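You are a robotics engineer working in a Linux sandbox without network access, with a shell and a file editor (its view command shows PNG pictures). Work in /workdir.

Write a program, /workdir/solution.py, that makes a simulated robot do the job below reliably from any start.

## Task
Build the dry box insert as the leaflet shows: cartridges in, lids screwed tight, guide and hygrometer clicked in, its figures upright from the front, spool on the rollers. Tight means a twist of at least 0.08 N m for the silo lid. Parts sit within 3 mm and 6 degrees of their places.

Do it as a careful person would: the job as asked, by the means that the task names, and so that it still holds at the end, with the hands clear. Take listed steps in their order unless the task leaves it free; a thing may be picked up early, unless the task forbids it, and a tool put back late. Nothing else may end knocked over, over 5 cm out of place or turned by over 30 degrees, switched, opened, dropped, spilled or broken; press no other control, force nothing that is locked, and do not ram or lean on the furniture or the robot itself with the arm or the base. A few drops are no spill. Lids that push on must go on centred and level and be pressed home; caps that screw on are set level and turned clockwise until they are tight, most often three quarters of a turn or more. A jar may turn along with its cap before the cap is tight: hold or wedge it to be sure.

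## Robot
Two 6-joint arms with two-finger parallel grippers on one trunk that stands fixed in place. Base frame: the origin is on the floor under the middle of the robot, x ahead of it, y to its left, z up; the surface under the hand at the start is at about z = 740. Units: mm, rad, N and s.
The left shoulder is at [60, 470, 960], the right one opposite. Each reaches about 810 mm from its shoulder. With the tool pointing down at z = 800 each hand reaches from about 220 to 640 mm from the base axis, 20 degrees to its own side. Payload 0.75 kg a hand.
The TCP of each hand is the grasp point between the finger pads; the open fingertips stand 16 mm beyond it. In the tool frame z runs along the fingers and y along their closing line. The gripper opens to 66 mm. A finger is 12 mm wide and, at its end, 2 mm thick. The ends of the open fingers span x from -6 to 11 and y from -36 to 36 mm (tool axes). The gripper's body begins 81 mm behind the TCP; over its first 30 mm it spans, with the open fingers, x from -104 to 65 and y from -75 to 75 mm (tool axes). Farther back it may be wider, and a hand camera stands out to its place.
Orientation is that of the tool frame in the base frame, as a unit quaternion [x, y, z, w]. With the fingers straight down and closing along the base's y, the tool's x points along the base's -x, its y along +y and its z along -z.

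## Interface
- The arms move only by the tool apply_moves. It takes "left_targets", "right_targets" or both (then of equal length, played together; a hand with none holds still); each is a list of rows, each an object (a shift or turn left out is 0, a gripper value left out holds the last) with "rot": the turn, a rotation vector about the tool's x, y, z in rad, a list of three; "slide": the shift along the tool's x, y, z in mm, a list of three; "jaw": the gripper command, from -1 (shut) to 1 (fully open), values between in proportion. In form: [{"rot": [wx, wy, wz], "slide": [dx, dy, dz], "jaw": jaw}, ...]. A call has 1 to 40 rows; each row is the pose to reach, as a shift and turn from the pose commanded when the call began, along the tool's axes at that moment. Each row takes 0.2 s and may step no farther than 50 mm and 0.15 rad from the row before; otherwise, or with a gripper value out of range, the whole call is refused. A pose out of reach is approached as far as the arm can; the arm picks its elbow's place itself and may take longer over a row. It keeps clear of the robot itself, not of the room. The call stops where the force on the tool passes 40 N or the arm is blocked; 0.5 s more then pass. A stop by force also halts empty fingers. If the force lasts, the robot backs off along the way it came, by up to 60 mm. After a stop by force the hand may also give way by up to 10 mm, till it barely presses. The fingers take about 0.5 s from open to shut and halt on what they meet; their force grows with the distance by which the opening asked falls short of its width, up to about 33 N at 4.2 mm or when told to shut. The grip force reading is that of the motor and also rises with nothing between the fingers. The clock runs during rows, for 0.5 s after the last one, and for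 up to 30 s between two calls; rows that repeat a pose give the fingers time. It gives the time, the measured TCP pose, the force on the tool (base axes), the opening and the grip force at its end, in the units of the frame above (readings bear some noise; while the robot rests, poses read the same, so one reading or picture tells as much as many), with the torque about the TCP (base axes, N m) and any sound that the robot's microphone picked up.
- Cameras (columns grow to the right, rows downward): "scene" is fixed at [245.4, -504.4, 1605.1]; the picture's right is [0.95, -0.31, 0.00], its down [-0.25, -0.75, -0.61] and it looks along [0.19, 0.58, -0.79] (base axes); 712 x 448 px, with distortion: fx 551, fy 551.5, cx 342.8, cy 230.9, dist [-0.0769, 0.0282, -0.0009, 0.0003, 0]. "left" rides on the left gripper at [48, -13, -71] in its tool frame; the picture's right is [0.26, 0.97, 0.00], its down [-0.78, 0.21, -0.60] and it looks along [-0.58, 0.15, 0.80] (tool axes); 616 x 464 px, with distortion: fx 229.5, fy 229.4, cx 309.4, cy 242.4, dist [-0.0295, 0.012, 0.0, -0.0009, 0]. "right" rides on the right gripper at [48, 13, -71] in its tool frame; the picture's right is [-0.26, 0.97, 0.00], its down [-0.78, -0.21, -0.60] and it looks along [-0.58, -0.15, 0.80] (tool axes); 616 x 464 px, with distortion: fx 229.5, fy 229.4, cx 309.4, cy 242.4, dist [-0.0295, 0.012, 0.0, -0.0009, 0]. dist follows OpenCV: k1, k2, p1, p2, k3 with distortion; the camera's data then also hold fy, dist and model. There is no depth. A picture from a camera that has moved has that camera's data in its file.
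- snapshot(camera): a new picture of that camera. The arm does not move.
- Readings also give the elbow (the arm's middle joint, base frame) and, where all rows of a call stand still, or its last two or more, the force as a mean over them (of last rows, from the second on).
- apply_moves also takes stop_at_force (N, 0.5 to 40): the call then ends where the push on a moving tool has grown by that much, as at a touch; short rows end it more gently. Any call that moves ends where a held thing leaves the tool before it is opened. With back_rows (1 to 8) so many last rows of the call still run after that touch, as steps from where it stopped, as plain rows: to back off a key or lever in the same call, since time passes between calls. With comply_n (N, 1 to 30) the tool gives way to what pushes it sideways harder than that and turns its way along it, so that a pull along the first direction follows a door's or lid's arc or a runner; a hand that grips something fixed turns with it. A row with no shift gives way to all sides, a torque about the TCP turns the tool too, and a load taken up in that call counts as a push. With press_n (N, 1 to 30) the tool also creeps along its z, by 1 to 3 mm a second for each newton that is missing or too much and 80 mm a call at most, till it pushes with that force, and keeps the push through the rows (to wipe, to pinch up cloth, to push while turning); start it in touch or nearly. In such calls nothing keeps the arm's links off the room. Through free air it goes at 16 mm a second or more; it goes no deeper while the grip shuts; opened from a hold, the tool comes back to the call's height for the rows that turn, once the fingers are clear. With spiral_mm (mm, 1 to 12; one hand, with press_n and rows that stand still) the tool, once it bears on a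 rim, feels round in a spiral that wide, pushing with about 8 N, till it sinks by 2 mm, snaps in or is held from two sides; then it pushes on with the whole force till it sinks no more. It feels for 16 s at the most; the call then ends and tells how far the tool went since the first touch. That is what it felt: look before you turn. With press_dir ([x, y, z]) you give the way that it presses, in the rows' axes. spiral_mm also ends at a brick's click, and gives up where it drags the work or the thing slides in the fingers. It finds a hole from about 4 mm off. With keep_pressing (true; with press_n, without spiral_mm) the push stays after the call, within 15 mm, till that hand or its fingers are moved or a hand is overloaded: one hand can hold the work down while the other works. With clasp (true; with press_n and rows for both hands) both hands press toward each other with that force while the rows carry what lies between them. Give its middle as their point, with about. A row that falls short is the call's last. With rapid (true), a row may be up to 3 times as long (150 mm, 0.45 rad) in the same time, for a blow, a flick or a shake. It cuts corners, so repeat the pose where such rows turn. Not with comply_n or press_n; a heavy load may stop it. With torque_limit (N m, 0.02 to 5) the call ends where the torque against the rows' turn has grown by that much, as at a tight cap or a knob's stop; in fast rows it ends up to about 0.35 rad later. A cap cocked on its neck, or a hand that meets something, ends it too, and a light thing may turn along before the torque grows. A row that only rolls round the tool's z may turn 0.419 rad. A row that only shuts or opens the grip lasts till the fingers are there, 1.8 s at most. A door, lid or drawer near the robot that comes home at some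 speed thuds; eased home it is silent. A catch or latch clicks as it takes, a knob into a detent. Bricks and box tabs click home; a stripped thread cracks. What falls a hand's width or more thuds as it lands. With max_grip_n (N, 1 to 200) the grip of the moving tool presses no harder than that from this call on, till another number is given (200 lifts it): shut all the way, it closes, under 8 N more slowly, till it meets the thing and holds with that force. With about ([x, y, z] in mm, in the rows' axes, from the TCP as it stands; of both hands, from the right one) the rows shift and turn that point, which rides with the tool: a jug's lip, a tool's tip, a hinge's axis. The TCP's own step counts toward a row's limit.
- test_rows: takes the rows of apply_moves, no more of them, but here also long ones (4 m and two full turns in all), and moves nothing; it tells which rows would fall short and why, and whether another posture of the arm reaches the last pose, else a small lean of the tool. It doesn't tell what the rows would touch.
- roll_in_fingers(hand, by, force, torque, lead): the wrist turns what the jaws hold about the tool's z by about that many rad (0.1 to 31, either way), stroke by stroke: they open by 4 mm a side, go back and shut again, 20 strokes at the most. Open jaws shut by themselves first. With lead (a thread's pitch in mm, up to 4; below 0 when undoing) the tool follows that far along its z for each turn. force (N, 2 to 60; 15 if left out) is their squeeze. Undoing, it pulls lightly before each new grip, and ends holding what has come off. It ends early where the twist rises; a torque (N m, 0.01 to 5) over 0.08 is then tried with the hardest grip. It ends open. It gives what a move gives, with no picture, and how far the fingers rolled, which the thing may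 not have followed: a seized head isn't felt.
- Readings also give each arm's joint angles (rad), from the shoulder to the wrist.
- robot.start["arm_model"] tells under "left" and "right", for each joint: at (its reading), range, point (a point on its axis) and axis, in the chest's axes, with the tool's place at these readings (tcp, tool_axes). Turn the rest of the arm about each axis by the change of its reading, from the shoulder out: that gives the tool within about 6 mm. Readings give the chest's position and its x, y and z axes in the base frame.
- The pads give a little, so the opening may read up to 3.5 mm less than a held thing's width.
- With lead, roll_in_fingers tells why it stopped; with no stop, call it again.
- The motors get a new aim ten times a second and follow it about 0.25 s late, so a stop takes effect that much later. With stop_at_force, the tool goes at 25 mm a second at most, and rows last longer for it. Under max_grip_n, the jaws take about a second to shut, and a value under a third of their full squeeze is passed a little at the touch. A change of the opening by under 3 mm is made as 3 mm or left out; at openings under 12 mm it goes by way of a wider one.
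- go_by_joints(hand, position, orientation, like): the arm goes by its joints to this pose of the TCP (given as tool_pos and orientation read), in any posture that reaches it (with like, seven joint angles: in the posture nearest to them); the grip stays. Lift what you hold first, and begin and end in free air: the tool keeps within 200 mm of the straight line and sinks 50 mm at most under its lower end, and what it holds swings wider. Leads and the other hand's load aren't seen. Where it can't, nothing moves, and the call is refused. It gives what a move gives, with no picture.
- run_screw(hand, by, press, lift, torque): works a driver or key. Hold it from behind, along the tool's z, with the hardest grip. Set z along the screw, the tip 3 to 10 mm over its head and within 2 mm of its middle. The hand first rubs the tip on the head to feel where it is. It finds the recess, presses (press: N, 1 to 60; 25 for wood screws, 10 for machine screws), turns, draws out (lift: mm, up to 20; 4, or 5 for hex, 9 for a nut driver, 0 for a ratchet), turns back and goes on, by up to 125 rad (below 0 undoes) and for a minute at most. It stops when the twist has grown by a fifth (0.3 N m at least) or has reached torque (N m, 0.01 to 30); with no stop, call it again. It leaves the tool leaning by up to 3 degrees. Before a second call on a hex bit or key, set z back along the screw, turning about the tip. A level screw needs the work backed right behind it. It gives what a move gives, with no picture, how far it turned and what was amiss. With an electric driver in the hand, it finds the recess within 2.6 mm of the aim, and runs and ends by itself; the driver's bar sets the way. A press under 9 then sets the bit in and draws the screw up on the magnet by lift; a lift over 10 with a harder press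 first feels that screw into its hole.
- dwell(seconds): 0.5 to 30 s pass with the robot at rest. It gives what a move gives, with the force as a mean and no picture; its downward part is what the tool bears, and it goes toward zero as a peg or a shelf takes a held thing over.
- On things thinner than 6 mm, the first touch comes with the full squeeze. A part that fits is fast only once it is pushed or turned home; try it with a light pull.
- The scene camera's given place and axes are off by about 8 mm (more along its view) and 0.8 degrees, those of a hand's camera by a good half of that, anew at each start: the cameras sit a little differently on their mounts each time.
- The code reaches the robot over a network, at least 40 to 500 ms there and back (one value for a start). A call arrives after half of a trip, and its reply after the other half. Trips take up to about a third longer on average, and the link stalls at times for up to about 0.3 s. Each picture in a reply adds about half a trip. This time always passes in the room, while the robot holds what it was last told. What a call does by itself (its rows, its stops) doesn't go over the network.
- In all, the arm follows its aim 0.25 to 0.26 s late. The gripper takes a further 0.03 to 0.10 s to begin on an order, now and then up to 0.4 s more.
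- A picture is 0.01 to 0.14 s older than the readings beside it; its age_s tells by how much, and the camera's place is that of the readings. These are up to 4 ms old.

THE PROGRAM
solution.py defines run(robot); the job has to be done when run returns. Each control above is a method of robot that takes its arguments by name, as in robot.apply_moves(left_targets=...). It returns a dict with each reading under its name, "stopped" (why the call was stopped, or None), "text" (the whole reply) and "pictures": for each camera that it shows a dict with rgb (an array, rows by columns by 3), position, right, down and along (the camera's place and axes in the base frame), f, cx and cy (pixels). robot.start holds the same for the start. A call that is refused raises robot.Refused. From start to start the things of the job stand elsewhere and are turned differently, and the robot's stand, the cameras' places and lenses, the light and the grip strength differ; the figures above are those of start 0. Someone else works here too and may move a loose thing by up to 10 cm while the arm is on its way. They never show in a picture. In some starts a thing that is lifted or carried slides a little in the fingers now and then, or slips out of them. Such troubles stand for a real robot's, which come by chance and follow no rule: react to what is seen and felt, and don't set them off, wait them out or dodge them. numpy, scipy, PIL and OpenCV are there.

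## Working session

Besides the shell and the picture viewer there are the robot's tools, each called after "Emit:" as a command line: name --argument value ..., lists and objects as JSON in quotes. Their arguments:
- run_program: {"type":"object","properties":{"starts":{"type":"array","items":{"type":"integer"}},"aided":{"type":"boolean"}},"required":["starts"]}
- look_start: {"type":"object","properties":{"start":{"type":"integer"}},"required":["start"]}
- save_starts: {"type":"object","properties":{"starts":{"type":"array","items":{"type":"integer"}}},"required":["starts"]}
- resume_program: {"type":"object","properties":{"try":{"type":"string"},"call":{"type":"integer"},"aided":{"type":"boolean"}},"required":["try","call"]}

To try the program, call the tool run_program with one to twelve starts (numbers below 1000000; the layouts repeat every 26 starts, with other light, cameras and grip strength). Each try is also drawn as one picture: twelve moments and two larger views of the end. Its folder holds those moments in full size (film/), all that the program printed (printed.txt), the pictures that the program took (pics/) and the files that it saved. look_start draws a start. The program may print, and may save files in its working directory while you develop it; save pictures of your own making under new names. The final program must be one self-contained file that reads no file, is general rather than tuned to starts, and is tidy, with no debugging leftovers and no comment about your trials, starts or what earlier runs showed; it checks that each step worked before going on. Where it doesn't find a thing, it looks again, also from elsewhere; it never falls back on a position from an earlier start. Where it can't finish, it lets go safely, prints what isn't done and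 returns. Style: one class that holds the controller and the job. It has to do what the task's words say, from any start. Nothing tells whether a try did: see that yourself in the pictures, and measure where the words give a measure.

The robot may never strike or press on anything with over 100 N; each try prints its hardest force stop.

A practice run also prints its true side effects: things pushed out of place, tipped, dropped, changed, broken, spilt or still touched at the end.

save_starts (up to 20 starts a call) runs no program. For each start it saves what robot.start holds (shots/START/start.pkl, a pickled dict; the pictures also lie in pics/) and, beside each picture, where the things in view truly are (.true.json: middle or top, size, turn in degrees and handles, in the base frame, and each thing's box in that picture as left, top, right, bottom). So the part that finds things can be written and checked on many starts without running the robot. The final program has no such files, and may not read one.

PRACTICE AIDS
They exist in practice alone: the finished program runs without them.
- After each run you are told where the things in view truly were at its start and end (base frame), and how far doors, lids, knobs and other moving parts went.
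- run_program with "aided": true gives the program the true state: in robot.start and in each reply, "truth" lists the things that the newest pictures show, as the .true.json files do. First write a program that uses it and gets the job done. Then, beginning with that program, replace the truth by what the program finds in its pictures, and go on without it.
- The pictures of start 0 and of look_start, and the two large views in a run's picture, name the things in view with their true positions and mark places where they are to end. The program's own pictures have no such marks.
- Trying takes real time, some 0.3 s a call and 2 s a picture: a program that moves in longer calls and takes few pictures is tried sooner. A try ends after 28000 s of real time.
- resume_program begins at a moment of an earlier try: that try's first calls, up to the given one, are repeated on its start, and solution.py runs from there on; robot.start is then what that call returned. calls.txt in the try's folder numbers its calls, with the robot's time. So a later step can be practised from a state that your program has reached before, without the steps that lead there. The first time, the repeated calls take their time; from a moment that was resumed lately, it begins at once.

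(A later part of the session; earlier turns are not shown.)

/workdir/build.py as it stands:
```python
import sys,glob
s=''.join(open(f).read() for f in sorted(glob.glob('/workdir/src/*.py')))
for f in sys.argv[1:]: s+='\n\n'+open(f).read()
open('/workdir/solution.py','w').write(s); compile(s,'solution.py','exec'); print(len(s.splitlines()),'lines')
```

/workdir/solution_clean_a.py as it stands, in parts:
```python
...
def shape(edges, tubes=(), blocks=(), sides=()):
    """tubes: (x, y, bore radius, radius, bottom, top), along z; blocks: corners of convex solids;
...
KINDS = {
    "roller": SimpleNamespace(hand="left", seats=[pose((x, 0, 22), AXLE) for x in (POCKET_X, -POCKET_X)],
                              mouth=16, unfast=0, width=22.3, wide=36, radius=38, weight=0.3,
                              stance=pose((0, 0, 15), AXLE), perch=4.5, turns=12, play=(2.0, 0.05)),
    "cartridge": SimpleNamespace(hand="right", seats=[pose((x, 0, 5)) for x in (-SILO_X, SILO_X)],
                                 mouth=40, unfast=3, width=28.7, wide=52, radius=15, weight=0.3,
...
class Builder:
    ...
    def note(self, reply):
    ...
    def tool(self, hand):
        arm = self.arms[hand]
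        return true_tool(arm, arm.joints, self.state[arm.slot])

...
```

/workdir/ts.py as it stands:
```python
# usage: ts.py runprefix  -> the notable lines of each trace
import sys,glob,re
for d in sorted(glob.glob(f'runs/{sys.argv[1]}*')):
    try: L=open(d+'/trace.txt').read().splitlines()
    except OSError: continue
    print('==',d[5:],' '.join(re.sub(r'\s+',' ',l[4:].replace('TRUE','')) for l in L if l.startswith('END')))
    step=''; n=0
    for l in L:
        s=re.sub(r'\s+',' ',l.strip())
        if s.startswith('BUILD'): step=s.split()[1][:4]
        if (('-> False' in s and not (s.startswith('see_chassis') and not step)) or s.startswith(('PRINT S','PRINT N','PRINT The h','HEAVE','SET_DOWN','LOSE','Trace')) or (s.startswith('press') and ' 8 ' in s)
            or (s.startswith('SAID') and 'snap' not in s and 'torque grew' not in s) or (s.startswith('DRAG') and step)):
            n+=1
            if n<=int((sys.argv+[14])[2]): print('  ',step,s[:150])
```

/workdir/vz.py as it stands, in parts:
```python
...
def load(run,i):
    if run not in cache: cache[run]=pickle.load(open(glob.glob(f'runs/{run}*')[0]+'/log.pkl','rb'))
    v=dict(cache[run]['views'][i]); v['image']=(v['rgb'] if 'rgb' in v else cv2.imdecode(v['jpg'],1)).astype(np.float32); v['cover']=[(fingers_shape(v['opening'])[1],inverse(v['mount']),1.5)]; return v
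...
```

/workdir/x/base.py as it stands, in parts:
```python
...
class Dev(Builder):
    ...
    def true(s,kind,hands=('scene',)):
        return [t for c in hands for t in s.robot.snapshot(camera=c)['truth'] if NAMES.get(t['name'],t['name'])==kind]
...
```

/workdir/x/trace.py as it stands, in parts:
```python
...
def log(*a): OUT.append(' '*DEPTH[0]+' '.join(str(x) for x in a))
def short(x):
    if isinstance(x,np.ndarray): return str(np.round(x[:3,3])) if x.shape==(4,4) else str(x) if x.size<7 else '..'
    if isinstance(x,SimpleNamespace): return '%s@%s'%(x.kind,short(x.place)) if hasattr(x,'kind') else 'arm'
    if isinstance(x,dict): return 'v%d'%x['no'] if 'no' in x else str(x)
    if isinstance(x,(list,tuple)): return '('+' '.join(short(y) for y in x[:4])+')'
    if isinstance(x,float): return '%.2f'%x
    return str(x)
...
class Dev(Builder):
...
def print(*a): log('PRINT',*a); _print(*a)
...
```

Emit:
run_program --starts '[158,184,151,177,154,180,129,130,145,147,140,146]' --aided true

```text
start 158: the program ran to its end; ended at 752 s after 329 calls; force stops 0; side effects: none; picture: runs/031_start158/film.png
truly, at the start (base frame, mm): insert chassis middle [436.0, -102.0, 762.0], turned -96.0 degrees; spool roller middle [456.0, 213.0, 760.0], turned -33.0 degrees; spool roller middle [426.0, 167.0, 760.0], turned -33.0 degrees; desiccant cartridge middle [607.0, -178.0, 767.0], turned 163.0 degrees; desiccant cartridge middle [453.0, -361.0, 767.0], turned -25.0 degrees; sample spool middle [715.0, 94.0, 815.0], turned -102.0 degrees; silo lid middle [674.0, -225.0, 754.0], turned -124.0 degrees; silo lid middle [553.0, -416.0, 754.0], turned -48.0 degrees; hygrometer middle [680.0, -357.0, 750.0], turned -28.0 degrees;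 filament guide middle [484.0, 257.0, 785.0], turned -123.0 degrees; roller rest middle [452.0, 208.0, 750.0], turned -123.0 degrees
truly, at the end (base frame, mm): insert chassis middle [350.0, -68.0, 762.0], turned -17.0 degrees; spool roller middle [337.0, -36.0, 762.0], turned -107.0 degrees; spool roller middle [415.0, -59.0, 762.0], turned 73.0 degrees; sample spool middle [376.0, -47.0, 832.0], turned 163.0 degrees; silo lid middle [471.0, -76.0, 790.0], turned -110.0 degrees; silo lid middle [281.0, -19.0, 790.0], turned 134.0 degrees; filament guide middle [236.0, -5.0, 786.0], turned 163.0 degrees; roller rest middle [452.0, 209.0, 750.0], turned -123.0 degrees
The insert is built.

start 184: the program ran to its end; ended at 632 s after 347 calls; force stops 0; side effects: none; picture: runs/031_start184/film.png
truly, at the start (base frame, mm): insert chassis middle [436.0, -102.0, 762.0], turned -96.0 degrees; spool roller middle [455.0, 213.0, 760.0], turned -33.0 degrees; spool roller middle [426.0, 167.0, 760.0], turned -33.0 degrees; desiccant cartridge middle [607.0, -177.0, 767.0], turned 163.0 degrees; desiccant cartridge middle [453.0, -361.0, 767.0], turned -25.0 degrees; sample spool middle [715.0, 94.0, 815.0], turned -102.0 degrees; silo lid middle [674.0, -225.0, 754.0], turned -124.0 degrees; silo lid middle [553.0, -416.0, 754.0], turned -48.0 degrees; hygrometer middle [680.0, -357.0, 750.0], turned -28.0 degrees; filament guide middle [484.0, 257.0, 785.0], turned -123.0 degrees; roller rest middle [452.0, 208.0, 750.0], turned -123.0 degrees
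truly, at the end (base frame, mm): insert chassis middle [350.0, -59.0, 762.0], turned -21.0 degrees; spool roller middle [339.0, -26.0, 762.0], turned -111.0 degrees; spool roller middle [415.0, -55.0, 762.0], turned -111.0 degrees; sample spool middle [377.0, -41.0, 832.0], turned 159.0 degrees; silo lid middle [470.0, -76.0, 790.0], turned -136.0 degrees; silo lid middle [285.0, -5.0, 790.0], turned 138.0 degrees; filament guide middle [241.0, 12.0, 786.0], turned 159.0 degrees; roller rest middle [451.0, 209.0, 750.0], turned -123.0 degrees
The insert is built.

start 151: the program ran to its end; ended at 600 s after 316 calls; force stops 0; side effects: none; picture: runs/031_start151/film.png
truly, at the start (base frame, mm): insert chassis middle [360.0, -64.0, 762.0], turned 19.0 degrees; spool roller middle [536.0, 227.0, 760.0], turned -2.0 degrees; spool roller middle [531.0, 151.0, 757.0], turned -78.0 degrees; desiccant cartridge middle [620.0, -170.0, 767.0], turned -93.0 degrees; desiccant cartridge middle [371.0, -261.0, 767.0], turned -48.0 degrees; sample spool middle [673.0, 118.0, 815.0], turned -68.0 degrees; silo lid middle [464.0, -277.0, 754.0], turned 104.0 degrees; silo lid middle [609.0, -436.0, 754.0], turned -83.0 degrees; hygrometer middle [692.0, -231.0, 750.0], turned 55.0 degrees; filament guide middle [538.0, 279.0, 785.0], turned -92.0 degrees; roller rest middle [536.0, 221.0, 750.0], turned -92.0 degrees
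truly, at the end (base frame, mm): insert chassis middle [356.0, -71.0, 762.0], turned -11.0 degrees; spool roller middle [340.0, -40.0, 762.0], turned -101.0 degrees; spool roller middle [419.0, -56.0, 762.0], turned -101.0 degrees; sample spool middle [379.0, -48.0, 832.0], turned 169.0 degrees; silo lid middle [282.0, -28.0, 790.0], turned -91.0 degrees; silo lid middle [476.0, -67.0, 790.0], turned -128.0 degrees; filament guide middle [236.0, -19.0, 786.0], turned -11.0 degrees; roller rest middle [536.0, 221.0, 750.0], turned -92.0 degrees
The insert is built.

start 177: the program ran to its end; ended at 629 s after 319 calls; force stops 2, the hardest at 40 N; side effects: none; picture: runs/031_start177/film.png
truly, at the start (base frame, mm): insert chassis middle [360.0, -64.0, 762.0], turned 19.0 degrees; spool roller middle [536.0, 227.0, 760.0], turned -2.0 degrees; spool roller middle [531.0, 151.0, 757.0], turned -78.0 degrees; desiccant cartridge middle [620.0, -170.0, 767.0], turned -93.0 degrees; desiccant cartridge middle [371.0, -261.0, 767.0], turned -48.0 degrees; sample spool middle [673.0, 118.0, 815.0], turned -68.0 degrees; silo lid middle [464.0, -277.0, 754.0], turned 104.0 degrees; silo lid middle [609.0, -436.0, 754.0], turned -83.0 degrees; hygrometer middle [692.0, -231.0, 750.0], turned 55.0 degrees; filament guide middle [538.0, 279.0, 785.0], turned -92.0 degrees; roller rest middle [536.0, 221.0, 750.0], turned -92.0 degrees
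truly, at the end (base frame, mm): insert chassis middle [353.0, -56.0, 762.0], turned -17.0 degrees; spool roller middle [340.0, -24.0, 762.0], turned 73.0 degrees; spool roller middle [418.0, -47.0, 762.0], turned -107.0 degrees; sample spool middle [379.0, -35.0, 832.0], turned 163.0 degrees; silo lid middle [474.0, -64.0, 790.0], turned 24.0 degrees; silo lid middle [284.0, -7.0, 790.0], turned 106.0 degrees; filament guide middle [239.0, 6.0, 786.0], turned -17.0 degrees; roller rest middle [536.0, 221.0, 750.0], turned -92.0 degrees
The insert is built.

start 154: the program ran to its end; ended at 626 s after 337 calls; force stops 0; side effects: none; picture: runs/031_start154/film.png
truly, at the start (base frame, mm): insert chassis middle [443.0, 46.0, 762.0], turned 147.0 degrees; spool roller middle [466.0, 392.0, 760.0], turned 3.0 degrees; spool roller middle [482.0, 321.0, 757.0], turned -78.0 degrees; desiccant cartridge middle [469.0, -155.0, 767.0], turned -68.0 degrees; desiccant cartridge middle [405.0, -200.0, 767.0], turned 170.0 degrees; sample spool middle [575.0, 327.0, 815.0], turned -90.0 degrees; silo lid middle [562.0, -141.0, 754.0], turned -83.0 degrees; silo lid middle [533.0, -229.0, 754.0], turned -166.0 degrees; hygrometer middle [668.0, -197.0, 750.0], turned -159.0 degrees; filament guide middle [463.0, 444.0, 785.0], turned -87.0 degrees; roller rest middle [466.0, 386.0, 750.0], turned -87.0 degrees; spool chock middle [575.0, 327.0, 752.0], turned -90.0 degrees
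truly, at the end (base frame, mm): insert chassis middle [328.0, -25.0, 762.0], turned -36.0 degrees; spool roller middle [391.0, -38.0, 762.0], turned -126.0 degrees; sample spool middle [359.0, -14.0, 832.0], turned 143.0 degrees; silo lid middle [439.0, -72.0, 790.0], turned -83.0 degrees; roller rest middle [463.0, 388.0, 750.0], turned -87.0 degrees; spool chock middle [575.0, 327.0, 752.0], turned -89.0 degrees
The insert is built.

start 180: the program ran to its end; ended at 598 s after 321 calls; force stops 0; side effects: none; picture: runs/031_start180/film.png
truly, at the start (base frame, mm): insert chassis middle [443.0, 46.0, 762.0], turned 147.0 degrees; spool roller middle [466.0, 392.0, 760.0], turned 3.0 degrees; spool roller middle [482.0, 321.0, 757.0], turned -78.0 degrees; desiccant cartridge middle [469.0, -155.0, 767.0], turned -68.0 degrees; desiccant cartridge middle [405.0, -200.0, 767.0], turned 170.0 degrees; sample spool middle [575.0, 327.0, 815.0], turned -90.0 degrees; silo lid middle [562.0, -141.0, 754.0], turned -83.0 degrees; silo lid middle [533.0, -229.0, 754.0], turned -166.0 degrees; hygrometer middle [668.0, -197.0, 750.0], turned -159.0 degrees; filament guide middle [463.0, 444.0, 785.0], turned -87.0 degrees; roller rest middle [466.0, 386.0, 750.0], turned -87.0 degrees; spool chock middle [575.0, 327.0, 752.0], turned -90.0 degrees
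truly, at the end (base frame, mm): insert chassis middle [334.0, -20.0, 762.0], turned -33.0 degrees; spool roller middle [330.0, 14.0, 762.0], turned 57.0 degrees; spool roller middle [398.0, -30.0, 762.0], turned 57.0 degrees; sample spool middle [364.0, -7.0, 832.0], turned 147.0 degrees; silo lid middle [448.0, -61.0, 790.0], turned -80.0 degrees; silo lid middle [281.0, 46.0, 790.0], turned -31.0 degrees; hygrometer middle [328.0, -65.0, 755.0], turned -32.0 degrees; filament guide middle [241.0, 71.0, 786.0], turned -32.0 degrees; roller rest middle [465.0, 387.0, 750.0], turned -87.0 degrees; spool chock middle [575.0, 327.0, 752.0], turned -90.0 degrees
The insert is built.

start 129: the program ran to its end; ended at 691 s after 345 calls; force stops 0; side effects: none; picture: runs/031_start129/film.png
truly, at the start (base frame, mm): insert chassis middle [512.0, -13.0, 762.0], turned 6.0 degrees; spool roller middle [344.0, 182.0, 760.0], turned 15.0 degrees; spool roller middle [358.0, 129.0, 760.0], turned 15.0 degrees; desiccant cartridge middle [451.0, -132.0, 767.0], turned -93.0 degrees; desiccant cartridge middle [380.0, -257.0, 767.0], turned -129.0 degrees; sample spool middle [589.0, 312.0, 815.0], turned -110.0 degrees; silo lid middle [582.0, -172.0, 754.0], turned -99.0 degrees; silo lid middle [510.0, -228.0, 754.0], turned -82.0 degrees; hygrometer middle [664.0, -210.0, 750.0], turned -26.0 degrees; filament guide middle [330.0, 232.0, 785.0], turned -75.0 degrees; roller rest middle [345.0, 176.0, 750.0], turned -75.0 degrees; spool chock middle [589.0, 312.0, 752.0], turned -110.0 degrees
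truly, at the end (base frame, mm): insert chassis middle [341.0, -21.0, 762.0], turned -25.0 degrees; spool roller middle [333.0, 14.0, 762.0], turned -115.0 degrees; spool roller middle [406.0, -21.0, 762.0], turned -115.0 degrees; sample spool middle [369.0, -4.0, 832.0], turned 155.0 degrees; silo lid middle [280.0, 38.0, 790.0], turned 65.0 degrees; filament guide middle [237.0, 58.0, 786.0], turned -25.0 degrees; roller rest middle [345.0, 178.0, 750.0], turned -75.0 degrees; spool chock middle [589.0, 312.0, 752.0], turned -109.0 degrees
The insert is built.

start 130: the program ran to its end; ended at 606 s after 334 calls; force stops 0; side effects: none; picture: runs/031_start130/film.png
truly, at the start (base frame, mm): insert chassis middle [383.0, -19.0, 762.0], turned 171.0 degrees; spool roller middle [487.0, 314.0, 760.0], turned -3.0 degrees; spool roller middle [487.0, 246.0, 759.0], turned 135.0 degrees; desiccant cartridge middle [605.0, -23.0, 767.0], turned 155.0 degrees; desiccant cartridge middle [373.0, -190.0, 767.0], turned -77.0 degrees; sample spool middle [617.0, 385.0, 815.0], turned -112.0 degrees; silo lid middle [506.0, -173.0, 754.0], turned -112.0 degrees; silo lid middle [622.0, -282.0, 754.0], turned -86.0 degrees; hygrometer middle [653.0, -200.0, 750.0], turned -33.0 degrees; filament guide middle [490.0, 366.0, 785.0], turned -93.0 degrees; roller rest middle [487.0, 308.0, 750.0], turned -93.0 degrees
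truly, at the end (base frame, mm): insert chassis middle [328.0, -35.0, 762.0], turned -41.0 degrees; sample spool middle [360.0, -27.0, 832.0], turned 138.0 degrees; silo lid middle [434.0, -93.0, 790.0], turned -57.0 degrees; hygrometer middle [315.0, -78.0, 755.0], turned -42.0 degrees; roller rest middle [486.0, 309.0, 750.0], turned -93.0 degrees; spool chock middle [616.0, 386.0, 752.0], turned -112.0 degrees
The insert is built.

start 145: the program ran to its end; ended at 637 s after 331 calls; force stops 0; side effects: none; picture: runs/031_start145/film.png
truly, at the start (base frame, mm): insert chassis middle [536.0, -36.0, 762.0], turned 166.0 degrees; spool roller middle [400.0, 296.0, 760.0], turned 3.0 degrees; spool roller middle [409.0, 210.0, 757.0], turned 142.0 degrees; desiccant cartridge middle [435.0, -222.0, 767.0], turned -54.0 degrees; desiccant cartridge middle [494.0, -204.0, 767.0], turned 97.0 degrees; sample spool middle [617.0, 326.0, 815.0], turned -56.0 degrees; silo lid middle [580.0, -198.0, 754.0], turned -87.0 degrees; silo lid middle [553.0, -336.0, 754.0], turned -92.0 degrees; hygrometer middle [679.0, -243.0, 750.0], turned -89.0 degrees; filament guide middle [397.0, 348.0, 785.0], turned -87.0 degrees; roller rest middle [400.0, 291.0, 750.0], turned -87.0 degrees
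truly, at the end (base frame, mm): insert chassis middle [341.0, -40.0, 762.0], turned -34.0 degrees; spool roller middle [337.0, -6.0, 762.0], turned -124.0 degrees; spool roller middle [405.0, -51.0, 762.0], turned 56.0 degrees; sample spool middle [370.0, -29.0, 832.0], turned 146.0 degrees; silo lid middle [453.0, -84.0, 790.0], turned -178.0 degrees; silo lid middle [289.0, 27.0, 790.0], turned 58.0 degrees; hygrometer middle [333.0, -84.0, 755.0], turned -34.0 degrees; filament guide middle [250.0, 54.0, 786.0], turned -34.0 degrees; roller rest middle [399.0, 293.0, 750.0], turned -87.0 degrees; spool chock middle [618.0, 325.0, 752.0], turned -56.0 degrees
The insert is built.

start 147: the program ran to its end; ended at 750 s after 352 calls; force stops 0; side effects: none; picture: runs/031_start147/film.png
truly, at the start (base frame, mm): insert chassis middle [548.0, -5.0, 762.0], turned 26.0 degrees; spool roller middle [382.0, 238.0, 760.0], turned 7.0 degrees; spool roller middle [389.0, 183.0, 760.0], turned 7.0 degrees; desiccant cartridge middle [433.0, -218.0, 767.0], turned -80.0 degrees; desiccant cartridge middle [505.0, -231.0, 767.0], turned -3.0 degrees; sample spool middle [622.0, 211.0, 815.0], turned -71.0 degrees; silo lid middle [601.0, -224.0, 754.0], turned -164.0 degrees; silo lid middle [477.0, -323.0, 754.0], turned -125.0 degrees; hygrometer middle [729.0, -242.0, 750.0], turned 153.0 degrees; filament guide middle [376.0, 289.0, 785.0], turned -83.0 degrees; roller rest middle [383.0, 232.0, 750.0], turned -83.0 degrees; spool chock middle [622.0, 211.0, 752.0], turned -71.0 degrees
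truly, at the end (base frame, mm): insert chassis middle [339.0, -36.0, 762.0], turned -34.0 degrees; spool roller middle [336.0, -1.0, 762.0], turned -124.0 degrees; spool roller middle [403.0, -45.0, 762.0], turned -124.0 degrees; sample spool middle [369.0, -24.0, 832.0], turned 146.0 degrees; silo lid middle [452.0, -78.0, 790.0], turned 178.0 degrees; silo lid middle [287.0, 31.0, 790.0], turned 23.0 degrees; filament guide middle [248.0, 57.0, 786.0], turned -33.0 degrees; roller rest middle [382.0, 235.0, 750.0], turned -82.0 degrees
The insert is built.

start 140: the program ran to its end; ended at 801 s after 359 calls; force stops 0; side effects: none; picture: runs/031_start140/film.png
truly, at the start (base frame, mm): insert chassis middle [528.0, -32.0, 762.0], turned -8.0 degrees; spool roller middle [411.0, 173.0, 760.0], turned 17.0 degrees; spool roller middle [440.0, 123.0, 760.0], turned 19.0 degrees; desiccant cartridge middle [489.0, -287.0, 767.0], turned -117.0 degrees; desiccant cartridge middle [415.0, -302.0, 767.0], turned -111.0 degrees; sample spool middle [624.0, 230.0, 815.0], turned -123.0 degrees; silo lid middle [638.0, -314.0, 754.0], turned -102.0 degrees; silo lid middle [691.0, -391.0, 754.0], turned -62.0 degrees; hygrometer middle [599.0, -235.0, 750.0], turned -61.0 degrees; filament guide middle [396.0, 223.0, 785.0], turned -73.0 degrees; roller rest middle [412.0, 168.0, 750.0], turned -73.0 degrees; spool chock middle [624.0, 230.0, 752.0], turned -123.0 degrees
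truly, at the end (base frame, mm): insert chassis middle [356.0, -36.0, 762.0], turned -26.0 degrees; spool roller middle [348.0, -2.0, 762.0], turned -116.0 degrees; spool roller middle [422.0, -37.0, 762.0], turned -116.0 degrees; sample spool middle [385.0, -20.0, 832.0], turned 154.0 degrees; silo lid middle [296.0, 23.0, 790.0], turned 167.0 degrees; silo lid middle [474.0, -63.0, 790.0], turned -17.0 degrees; hygrometer middle [355.0, -81.0, 755.0], turned -25.0 degrees; filament guide middle [253.0, 44.0, 786.0], turned -26.0 degrees; roller rest middle [411.0, 169.0, 750.0], turned -73.0 degrees
The insert is built.

start 146: the program ran to its end; ended at 665 s after 312 calls; force stops 0; side effects: none; picture: runs/031_start146/film.png
truly, at the start (base frame, mm): insert chassis middle [527.0, -140.0, 762.0], turned 180.0 degrees; spool roller middle [350.0, 160.0, 760.0], turned 40.0 degrees; spool roller middle [385.0, 118.0, 760.0], turned 40.0 degrees; desiccant cartridge middle [417.0, -249.0, 767.0], turned -74.0 degrees; desiccant cartridge middle [470.0, -264.0, 767.0], turned -71.0 degrees; sample spool middle [698.0, 121.0, 815.0], turned -118.0 degrees; silo lid middle [547.0, -261.0, 754.0], turned -95.0 degrees; silo lid middle [482.0, -349.0, 754.0], turned -153.0 degrees; hygrometer middle [695.0, -266.0, 750.0], turned -74.0 degrees; filament guide middle [317.0, 200.0, 785.0], turned -50.0 degrees; roller rest middle [354.0, 156.0, 750.0], turned -50.0 degrees; spool chock middle [698.0, 121.0, 752.0], turned -118.0 degrees
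truly, at the end (base frame, mm): insert chassis middle [338.0, -54.0, 762.0], turned -33.0 degrees; spool roller middle [335.0, -19.0, 762.0], turned -123.0 degrees; spool roller middle [402.0, -64.0, 762.0], turned -123.0 degrees; sample spool middle [369.0, -41.0, 832.0], turned 147.0 degrees; silo lid middle [451.0, -96.0, 790.0], turned -170.0 degrees; silo lid middle [286.0, 13.0, 790.0], turned 9.0 degrees; hygrometer middle [331.0, -99.0, 755.0], turned -33.0 degrees; filament guide middle [247.0, 39.0, 786.0], turned -33.0 degrees; roller rest middle [351.0, 159.0, 750.0], turned -50.0 degrees
The insert is built.
```

```bash
cd /workdir; python3 ts.py 031 20 | grep -v "SAID the\|press .* 8\|lower .*False\|SET_DOWN\|out of reach" | cut -c1-240; grep -A22 "HEAVE" runs/031_start177/trace.txt | cut -c1-200
```

```text
== 031_start129 roller [-40.5 1.3 22. ] y-90 t22 [40.4 0.5 22. ] y-90 t23 cartridge  lid [99. 0.2 36. ] y-69 t0 [-98.7 0.7 36. ] y90 t0 hygrometer [ -0.4 -68.2 5. ] y-0 t0 guide [-146.1 0.6 5. ] y-0 t0 spool [-0.3 0.2 92. ] y90 t90
   hygr pick -> False open 60.7 pitch 30
   hygr see v73 hygrometer@[ 667. -210. 743.] -> False 0.05/7 TRUTH [677.0, -131.0, 750.0] tilt 0
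   hygr LOSE right hygrometer@[ 667. -210. 743.] #256 t541
   hygr lose -> False
   hygr pick -> False open 60.7 pitch 30
== 031_start130 roller [-39.3 -0. 22. ] y-90 t23 [41.5 -0. 22. ] y90 t10 cartridge  lid [-98.1 0.5 36. ] y64 t0 [99.6 -1.2 36. ] y-16 t0 hygrometer [ -0.1 -68. 5. ] y-1 t0 guide [-144.8 1. 5. ] y0 t0 spool [ 0.4 0. 92. ] y89 t90
   lid tighten -> False roll -2.30 F[-4. -9. 8.]
== 031_start140 roller [-40.6 0.1 22. ] y-90 t21 [41.3 1. 22. ] y-90 t24 cartridge  lid [-98.3 -0.3 36. ] y-167 t0 [99.4 0.5 36. ] y9 t0 hygrometer [ 0.3 -67.9 5. ] y1 t0 guide [-146.1 -0.2 5. ] y0 t0 spool [ 0.6 0.1 92. ] y90 t90
   lid tighten -> False roll -0.74 F[ 4. 10. 1.]
   lid tighten -> False roll -0.79 F[-8. -7. 9.]
== 031_start145 roller [-40.8 -1. 22. ] y-90 t23 [40.7 -0.3 22. ] y90 t66 cartridge  lid [99. -0.8 36. ] y-144 t0 [-99.1 -0.5 36. ] y92 t0 hygrometer [ -0.5 -68. 5. ] y-0 t0 guide [-146.5 0. 5. ] y-0 t0 spool [-0.6 -1.7 92. ] y90 t90
== 031_start146 roller [-40.1 0.7 22. ] y-90 t23 [40.6 -0.5 22. ] y-90 t7 cartridge  lid [99.1 -0.7 36. ] y-137 t0 [-98.6 0.9 36. ] y42 t0 hygrometer [ 0.1 -68.6 5. ] y-0 t0 guide [-145.5 1.4 5. ] y-0 t0 spool [ 0.4 0.8 92. ] y90 t90
== 031_start147 roller [-40.6 0.3 22. ] y-90 t22 [39.6 1.3 22. ] y-90 t22 cartridge  lid [98.7 1.4 36. ] y-148 t0 [-99.1 -0.5 36. ] y57 t0 hygrometer [ 0.3 -67.4 5. ] y1 t0 guide [-145.9 -0.8 5. ] y1 t0 spool [-0.3 -0.3 92. ] y90 t90
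   lid see v46 lid@[ 492. -314. 740.] -> False 0.00/0 TRUTH [552.0, -354.0, 754.0] tilt 0
   lid LOSE right lid@[ 492. -314. 740.] #132 t270
   lid lose -> False
   lid pick -> False open 66.0 pitch 0
   lid tighten -> False roll -2.33 F[-8. -8. 7.]
== 031_start151 roller [-40.1 0.4 22. ] y-90 t23 [40.5 -0.3 22. ] y-90 t7 cartridge  lid [-99.3 1.1 36. ] y-80 t0 [98.5 -0.2 36. ] y-117 t0 hygrometer [ -0.5 -67.3 5. ] y-1 t0 guide [-146.2 1.1 5. ] y-0 t0 spool [-0.3 -0. 92. ] y90 t90
   roll see_load v30 -> False 0.49/58 [13.6 -0. 8.4] tilt -88.9
   lid tighten -> False roll -1.85 F[0. 0. 9.]
== 031_start154 roller [40.1 -0.5 22. ] y-90 t7 [-40.7 0.1 22. ] y90 t7 cartridge  lid [98.9 0.2 36. ] y-47 t0 [-99.5 -0.6 36. ] y3 t0 hygrometer [ 0.1 -67.9 5. ] y0 t0 guide [-146.1 -1.1 5. ] y0 t0 spool [ 0.1 0.1 92. ] y89 t90
   cart see v38 cartridge@[ 406. -200. 741.] -> False 0.07/6 TRUTH [429.0, -140.0, 767.0] tilt 0
   cart LOSE right cartridge@[ 406. -200. 741.] #106 t205
   cart lose -> False
   cart pick -> False open 52.0 pitch 0
== 031_start158 roller [-40.3 -0.2 22. ] y-90 t22 [41. 0.6 22. ] y90 t23 cartridge  lid [99.6 0.7 36. ] y-93 t0 [-98.8 -0.3 36. ] y151 t0 hygrometer [ 0.4 -68.3 5. ] y1 t0 guide [-145.9 -0.1 5. ] y-180 t0 spool [ 0.2 0.7 92. ] y90 t90
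   spoo HEAVE left #297 t679
== 031_start177 roller [-40.3 -0.2 22. ] y90 t22 [41. 0.6 22. ] y-90 t6 cartridge  lid [99.6 0.7 36. ] y41 t0 [-98.8 -0.3 36. ] y123 t0 hygrometer [ 0.4 -68.3 5. ] y0 t0 guide [-145.6 -1. 5. ] y0 t0 spool [ 0.2 0.7 92. ] y90 t90
   cart see v37 cartridge@[ 368. -262. 740.] -> False 0.01/1 TRUTH [342.0, -307.0, 767.0] tilt 0
   cart LOSE right cartridge@[ 368. -262. 740.] #102 t190
   cart lose -> False
   cart pick -> False open 52.6 pitch 0
   spoo SAID stopped in row 4 (left hand): the force on the tool passed its limit at 40 N (the readings are from after the stop); the commanded pose is now th
   spoo HEAVE left #286 t566
   spoo SAID stopped in row 6 (left hand): the force on the tool passed its limit at 40 N (the readings are from after the stop); the commanded pose is now th
== 031_start180 roller [-40.4 -0.7 22. ] y90 t23 [40.6 -0.5 22. ] y90 t5 cartridge  lid [99.4 0.7 36. ] y-47 t0 [-98.9 -0.5 36. ] y2 t0 hygrometer [ 1. -68. 5.] y1 t0 guide [-146.1 -1.3 5. ] y1 t0 spool [-0.4 0.2 92. ] y90 t90
== 031_start184 roller [-40.6 -0.1 22. ] y-90 t22 [40.7 0. 22. ] y-90 t23 cartridge  lid [99.6 0.1 36. ] y-115 t0 [-98.5 0.1 36. ] y159 t0 hygrometer [ 0.4 -67.9 5. ] y0 t0 guide [-145.7 0.2 5. ] y-180 t0 spool [ 0.3 -0.5 92. ] y90 t90
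   spoo DRAG right [-40. -34. 30.] 32 .. #288 t535
   spoo HEAVE left #315 t575
  HEAVE left  #286 t566
   SAID stopped in row 6 (left hand): the force on the tool passed its limit at 40 N (the readings are from after the stop); the commanded pose is now the measured one
   FAR left [  1.4  -2.2 -33.2] at [576.  22. 896.]
   FAR left [ 2.3 -3.  16.2] at [564.  38. 896.]
   FAR left [ 1.4 -3.  15.4] at [552.  55. 896.]
 pick  -> True  open 41.1 pitch 90
 LAY_SPOOL left [ 0.  0. 92.]  #294 t586
  see_load v83 -> True 0.70/59 [  4.  -45.    4.4] tilt -13.7
  see_chassis v84 -> True 0.68/243 [-0.2  0.3  0. ]
  see v84 spool@[377. -37. 860.] -> True 0.87/296 [  1.   0. 117.]
  lower left [ 0.  0. 92.] 12 -> True  [ 0.  -0.8 11.6] F[ 8. -6. -8.]
  see_chassis v85 -> True 0.69/242 [-0.1 -0.  -0. ]
  see v85 spool@[377. -37. 844.] -> True 0.83/291 [  0.  -1. 103.]
  lower left [ 0.  0. 92.] 4 -> True  [ 0.2 -0.2  3.1] F[-0.  0. -0.]
  see_chassis v86 -> True 0.70/243 [-0. -0. -0.]
  see v86 spool@[377. -37. 835.] -> True 0.79/279 [ 0. -0. 95.]
  lower left [ 0.  0. 92.] 0.50 -> True  [-0.4  0.6 -0.4] F[-1. -1. -1.]
  see_chassis v87 -> True 0.71/245 [-0.  0.  0.]
  see v87 spool@[377. -37. 832.] -> True 0.88/312 [-0.  0. 92.]
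 SITS right spool@[377. -36. 832.] [ 0.  0. 92.] 0  #307 t610
  see_chassis v88 -> True 0.72/247 [-0.  -0.1  0.1]
  see v88 spool@[377. -37. 832.] 3 0.10 (3 0.04) -> True 0.90/318 [-1.  1. 91.]
 sits  -> True   TRUE[ 0.2  0.7 92. ] y90 t90
```

View /workdir/runs/031_start146/film.png

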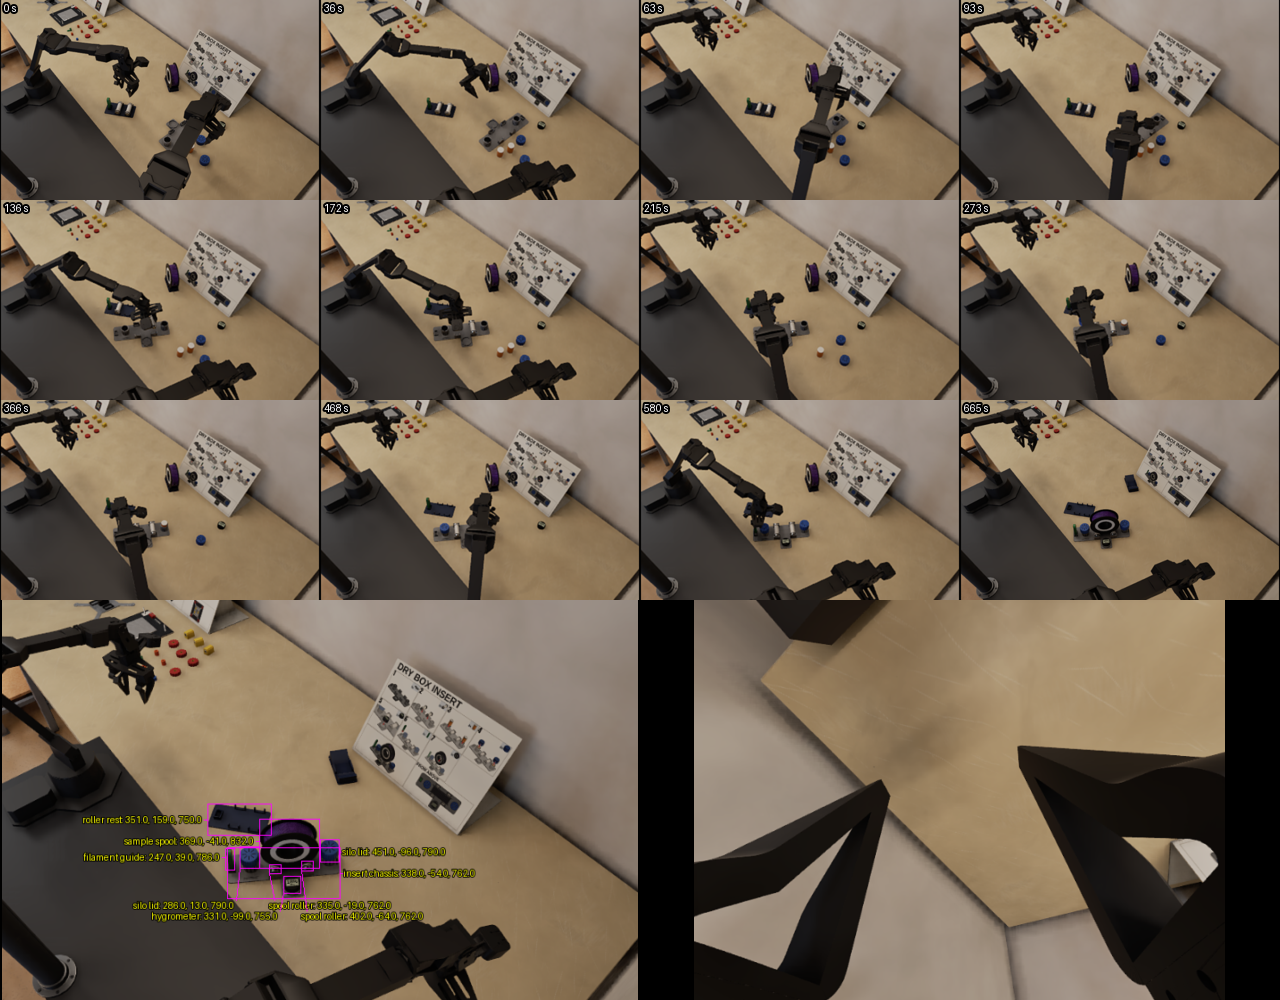

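```bash
cd /workdir && ls runs/031_start146 runs/031_start146/film; ls runs/031_start146/pics | head -8; ls runs/031_start146/pics | wc -l; du -sh runs; df -h /workdir | tail -1; python3 -c "
import json;d=json.load(open('shots/3/pics/000_scene.true.json'));print([ (t['name'],t['centre']) for t in d['things']])"
```

```text
runs/031_start146:
calls.txt
film
film.png
log.pkl
pics
printed.txt
solution.py
trace.txt

runs/031_start146/film:
00_0s.png
01_36s.png
02_63s.png
03_93s.png
04_136s.png
05_172s.png
06_215s.png
07_273s.png
08_366s.png
09_468s.png
10_580s.png
11_665s.png
000_left.json
000_left.png
000_right.json
000_right.png
000_scene.json
000_scene.png
007_left.json
007_left.png
178
6.9G	runs
/dev/vda        252G  8.3G   73G  11% /
[('insert chassis', [574.0, 6.0, 762.0]), ('spool roller', [500.0, 255.0, 760.0]), ('spool roller', [533.0, 211.0, 760.0]), ('desiccant cartridge', [558.0, -142.0, 767.0]), ('desiccant cartridge', [359.0, -201.0, 767.0]), ('sample spool', [696.0, 248.0, 815.0]), ('silo lid', [601.0, -218.0, 754.0]), ('silo lid', [631.0, -335.0, 754.0]), ('hygrometer', [686.0, -188.0, 750.0]), ('filament guide', [468.0, 296.0, 785.0]), ('roller rest', [503.0, 250.0, 750.0])]
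```

```bash
cd /workdir && python3 - <<'E'
import cv2,numpy as np,glob
ims=[]
for d in sorted(glob.glob('runs/030_*')+glob.glob('runs/029_*'))[:15]:
    f=sorted(glob.glob(d+'/film/*.png'))[-1]; im=cv2.imread(f); h,w=im.shape[:2]
    c=im[int(h*.05):int(h*.68),int(w*.5):int(w*.92)]; ims.append(cv2.resize(c,(360,340),interpolation=cv2.INTER_CUBIC))
cv2.imwrite('v/a.png',np.vstack([np.hstack(ims[i:i+5]) for i in(0,5,10)]))
E
```

```text
(no output)
```

View /workdir/v/a.png

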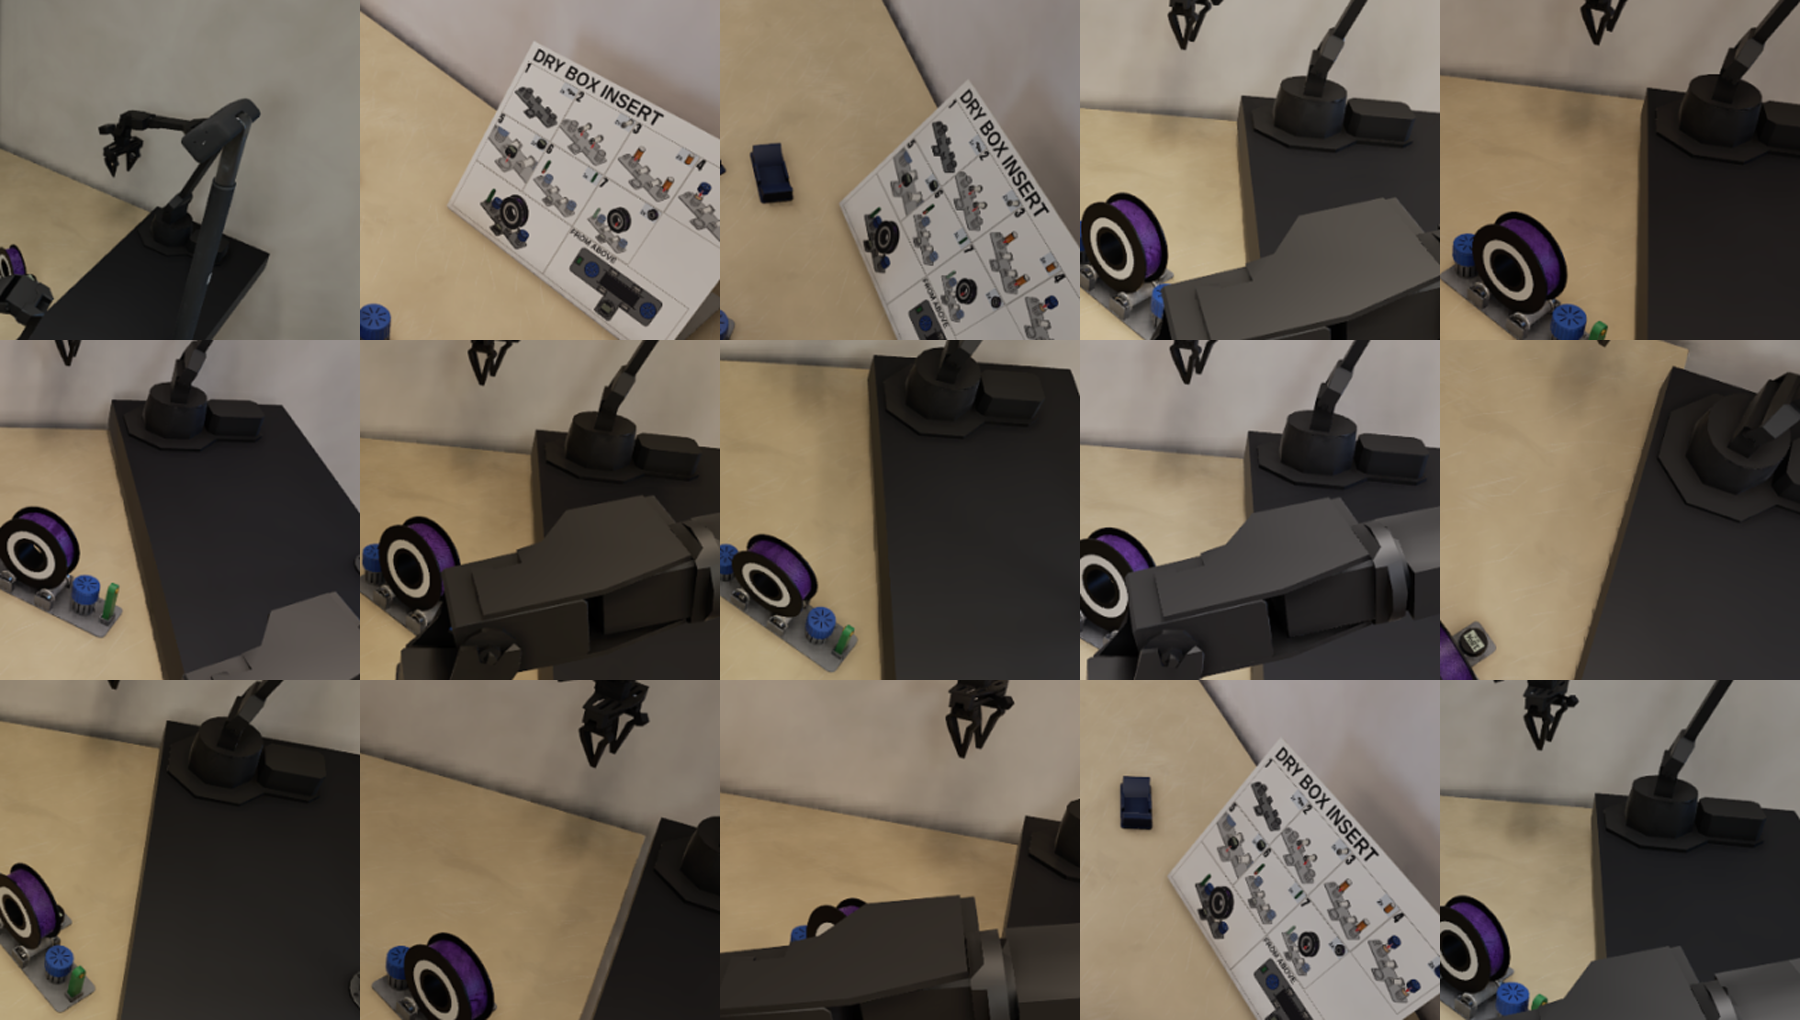

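```bash
cd /workdir && grep -l HEAVE runs/02[2-9]*/trace.txt runs/03*/trace.txt | tr '\n' ' '; python3 - <<'E'
import cv2,numpy as np,glob
ims=[]
for d in ['031_start158','031_start184','031_start177','030_start120']:
    F=sorted(glob.glob('runs/'+d+'/film/*.png')); ims.append(np.hstack([cv2.resize(cv2.imread(f),(712,448)) for f in (F[0],F[-1])]))
cv2.imwrite('v/a.png',cv2.resize(np.vstack(ims),None,fx=.8,fy=.8,interpolation=cv2.INTER_AREA))
E
```

```text
runs/022_start47/trace.txt runs/024_start68/trace.txt runs/025_start73/trace.txt runs/026_start132/trace.txt runs/026_start73/trace.txt runs/026_start94/trace.txt runs/027_start125/trace.txt runs/030_start120/trace.txt runs/031_start158/trace.txt runs/031_start177/trace.txt runs/031_start184/trace.txt 
```

View /workdir/v/a.png

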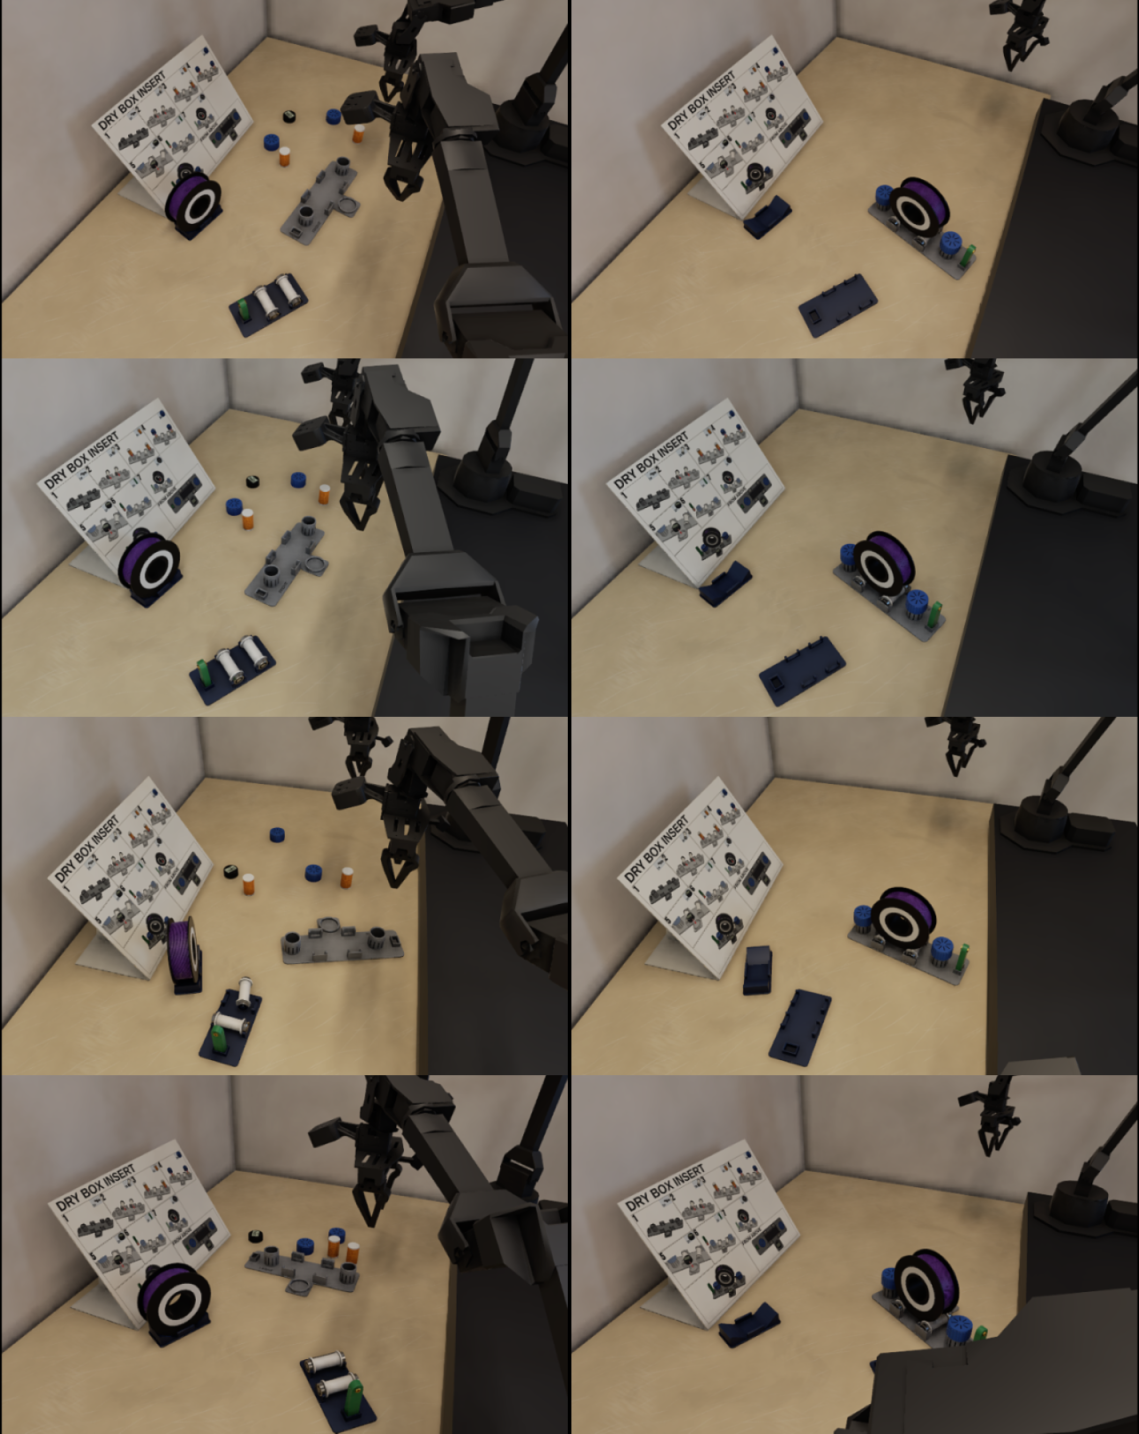

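```bash
cd /workdir && cat > x/drop.py <<'E'
# fault injection: lets a carried part fall once, to exercise the recovery code
_follow=Dev.follow; DROPPED=set()
def follow(s,hand,tools,*a,**o):
    A=s.arms[hand]; mode=int(abs(s.robot.start['left_tool_pos'][0])*10)%2
    if A.load and A.load.kind not in DROPPED and A.load.kind in ('roller','lid','hygrometer')+(('cartridge','guide','spool') if mode==0 else ()):
        far=np.linalg.norm((tools[-1]-s.tool(hand))[:2,3])>60
        if mode==0 or far:
            cut=len(tools)*2//5 if mode==0 else len(tools)//2
            _follow(s,hand,tools[:cut+1],free=False); DROPPED.add(A.load.kind); log('PRINT Slip injected',mode,A.load.kind,short(s.tool(hand)@A.held))
            j=(KINDS[A.load.kind].width+5)/33-1
            s.robot.apply_moves(**{hand+'_targets':[{'jaw':j}]*2}); s.note(s.robot.apply_moves(**{hand+'_targets':[{'jaw':-1}]*2}))
            tools=tools[cut:cut+1]
    return _follow(s,hand,tools,*a,**o)
Dev.follow=follow
E
python3 build.py x/trace.py x/drop.py
```

```text
1952 lines
```

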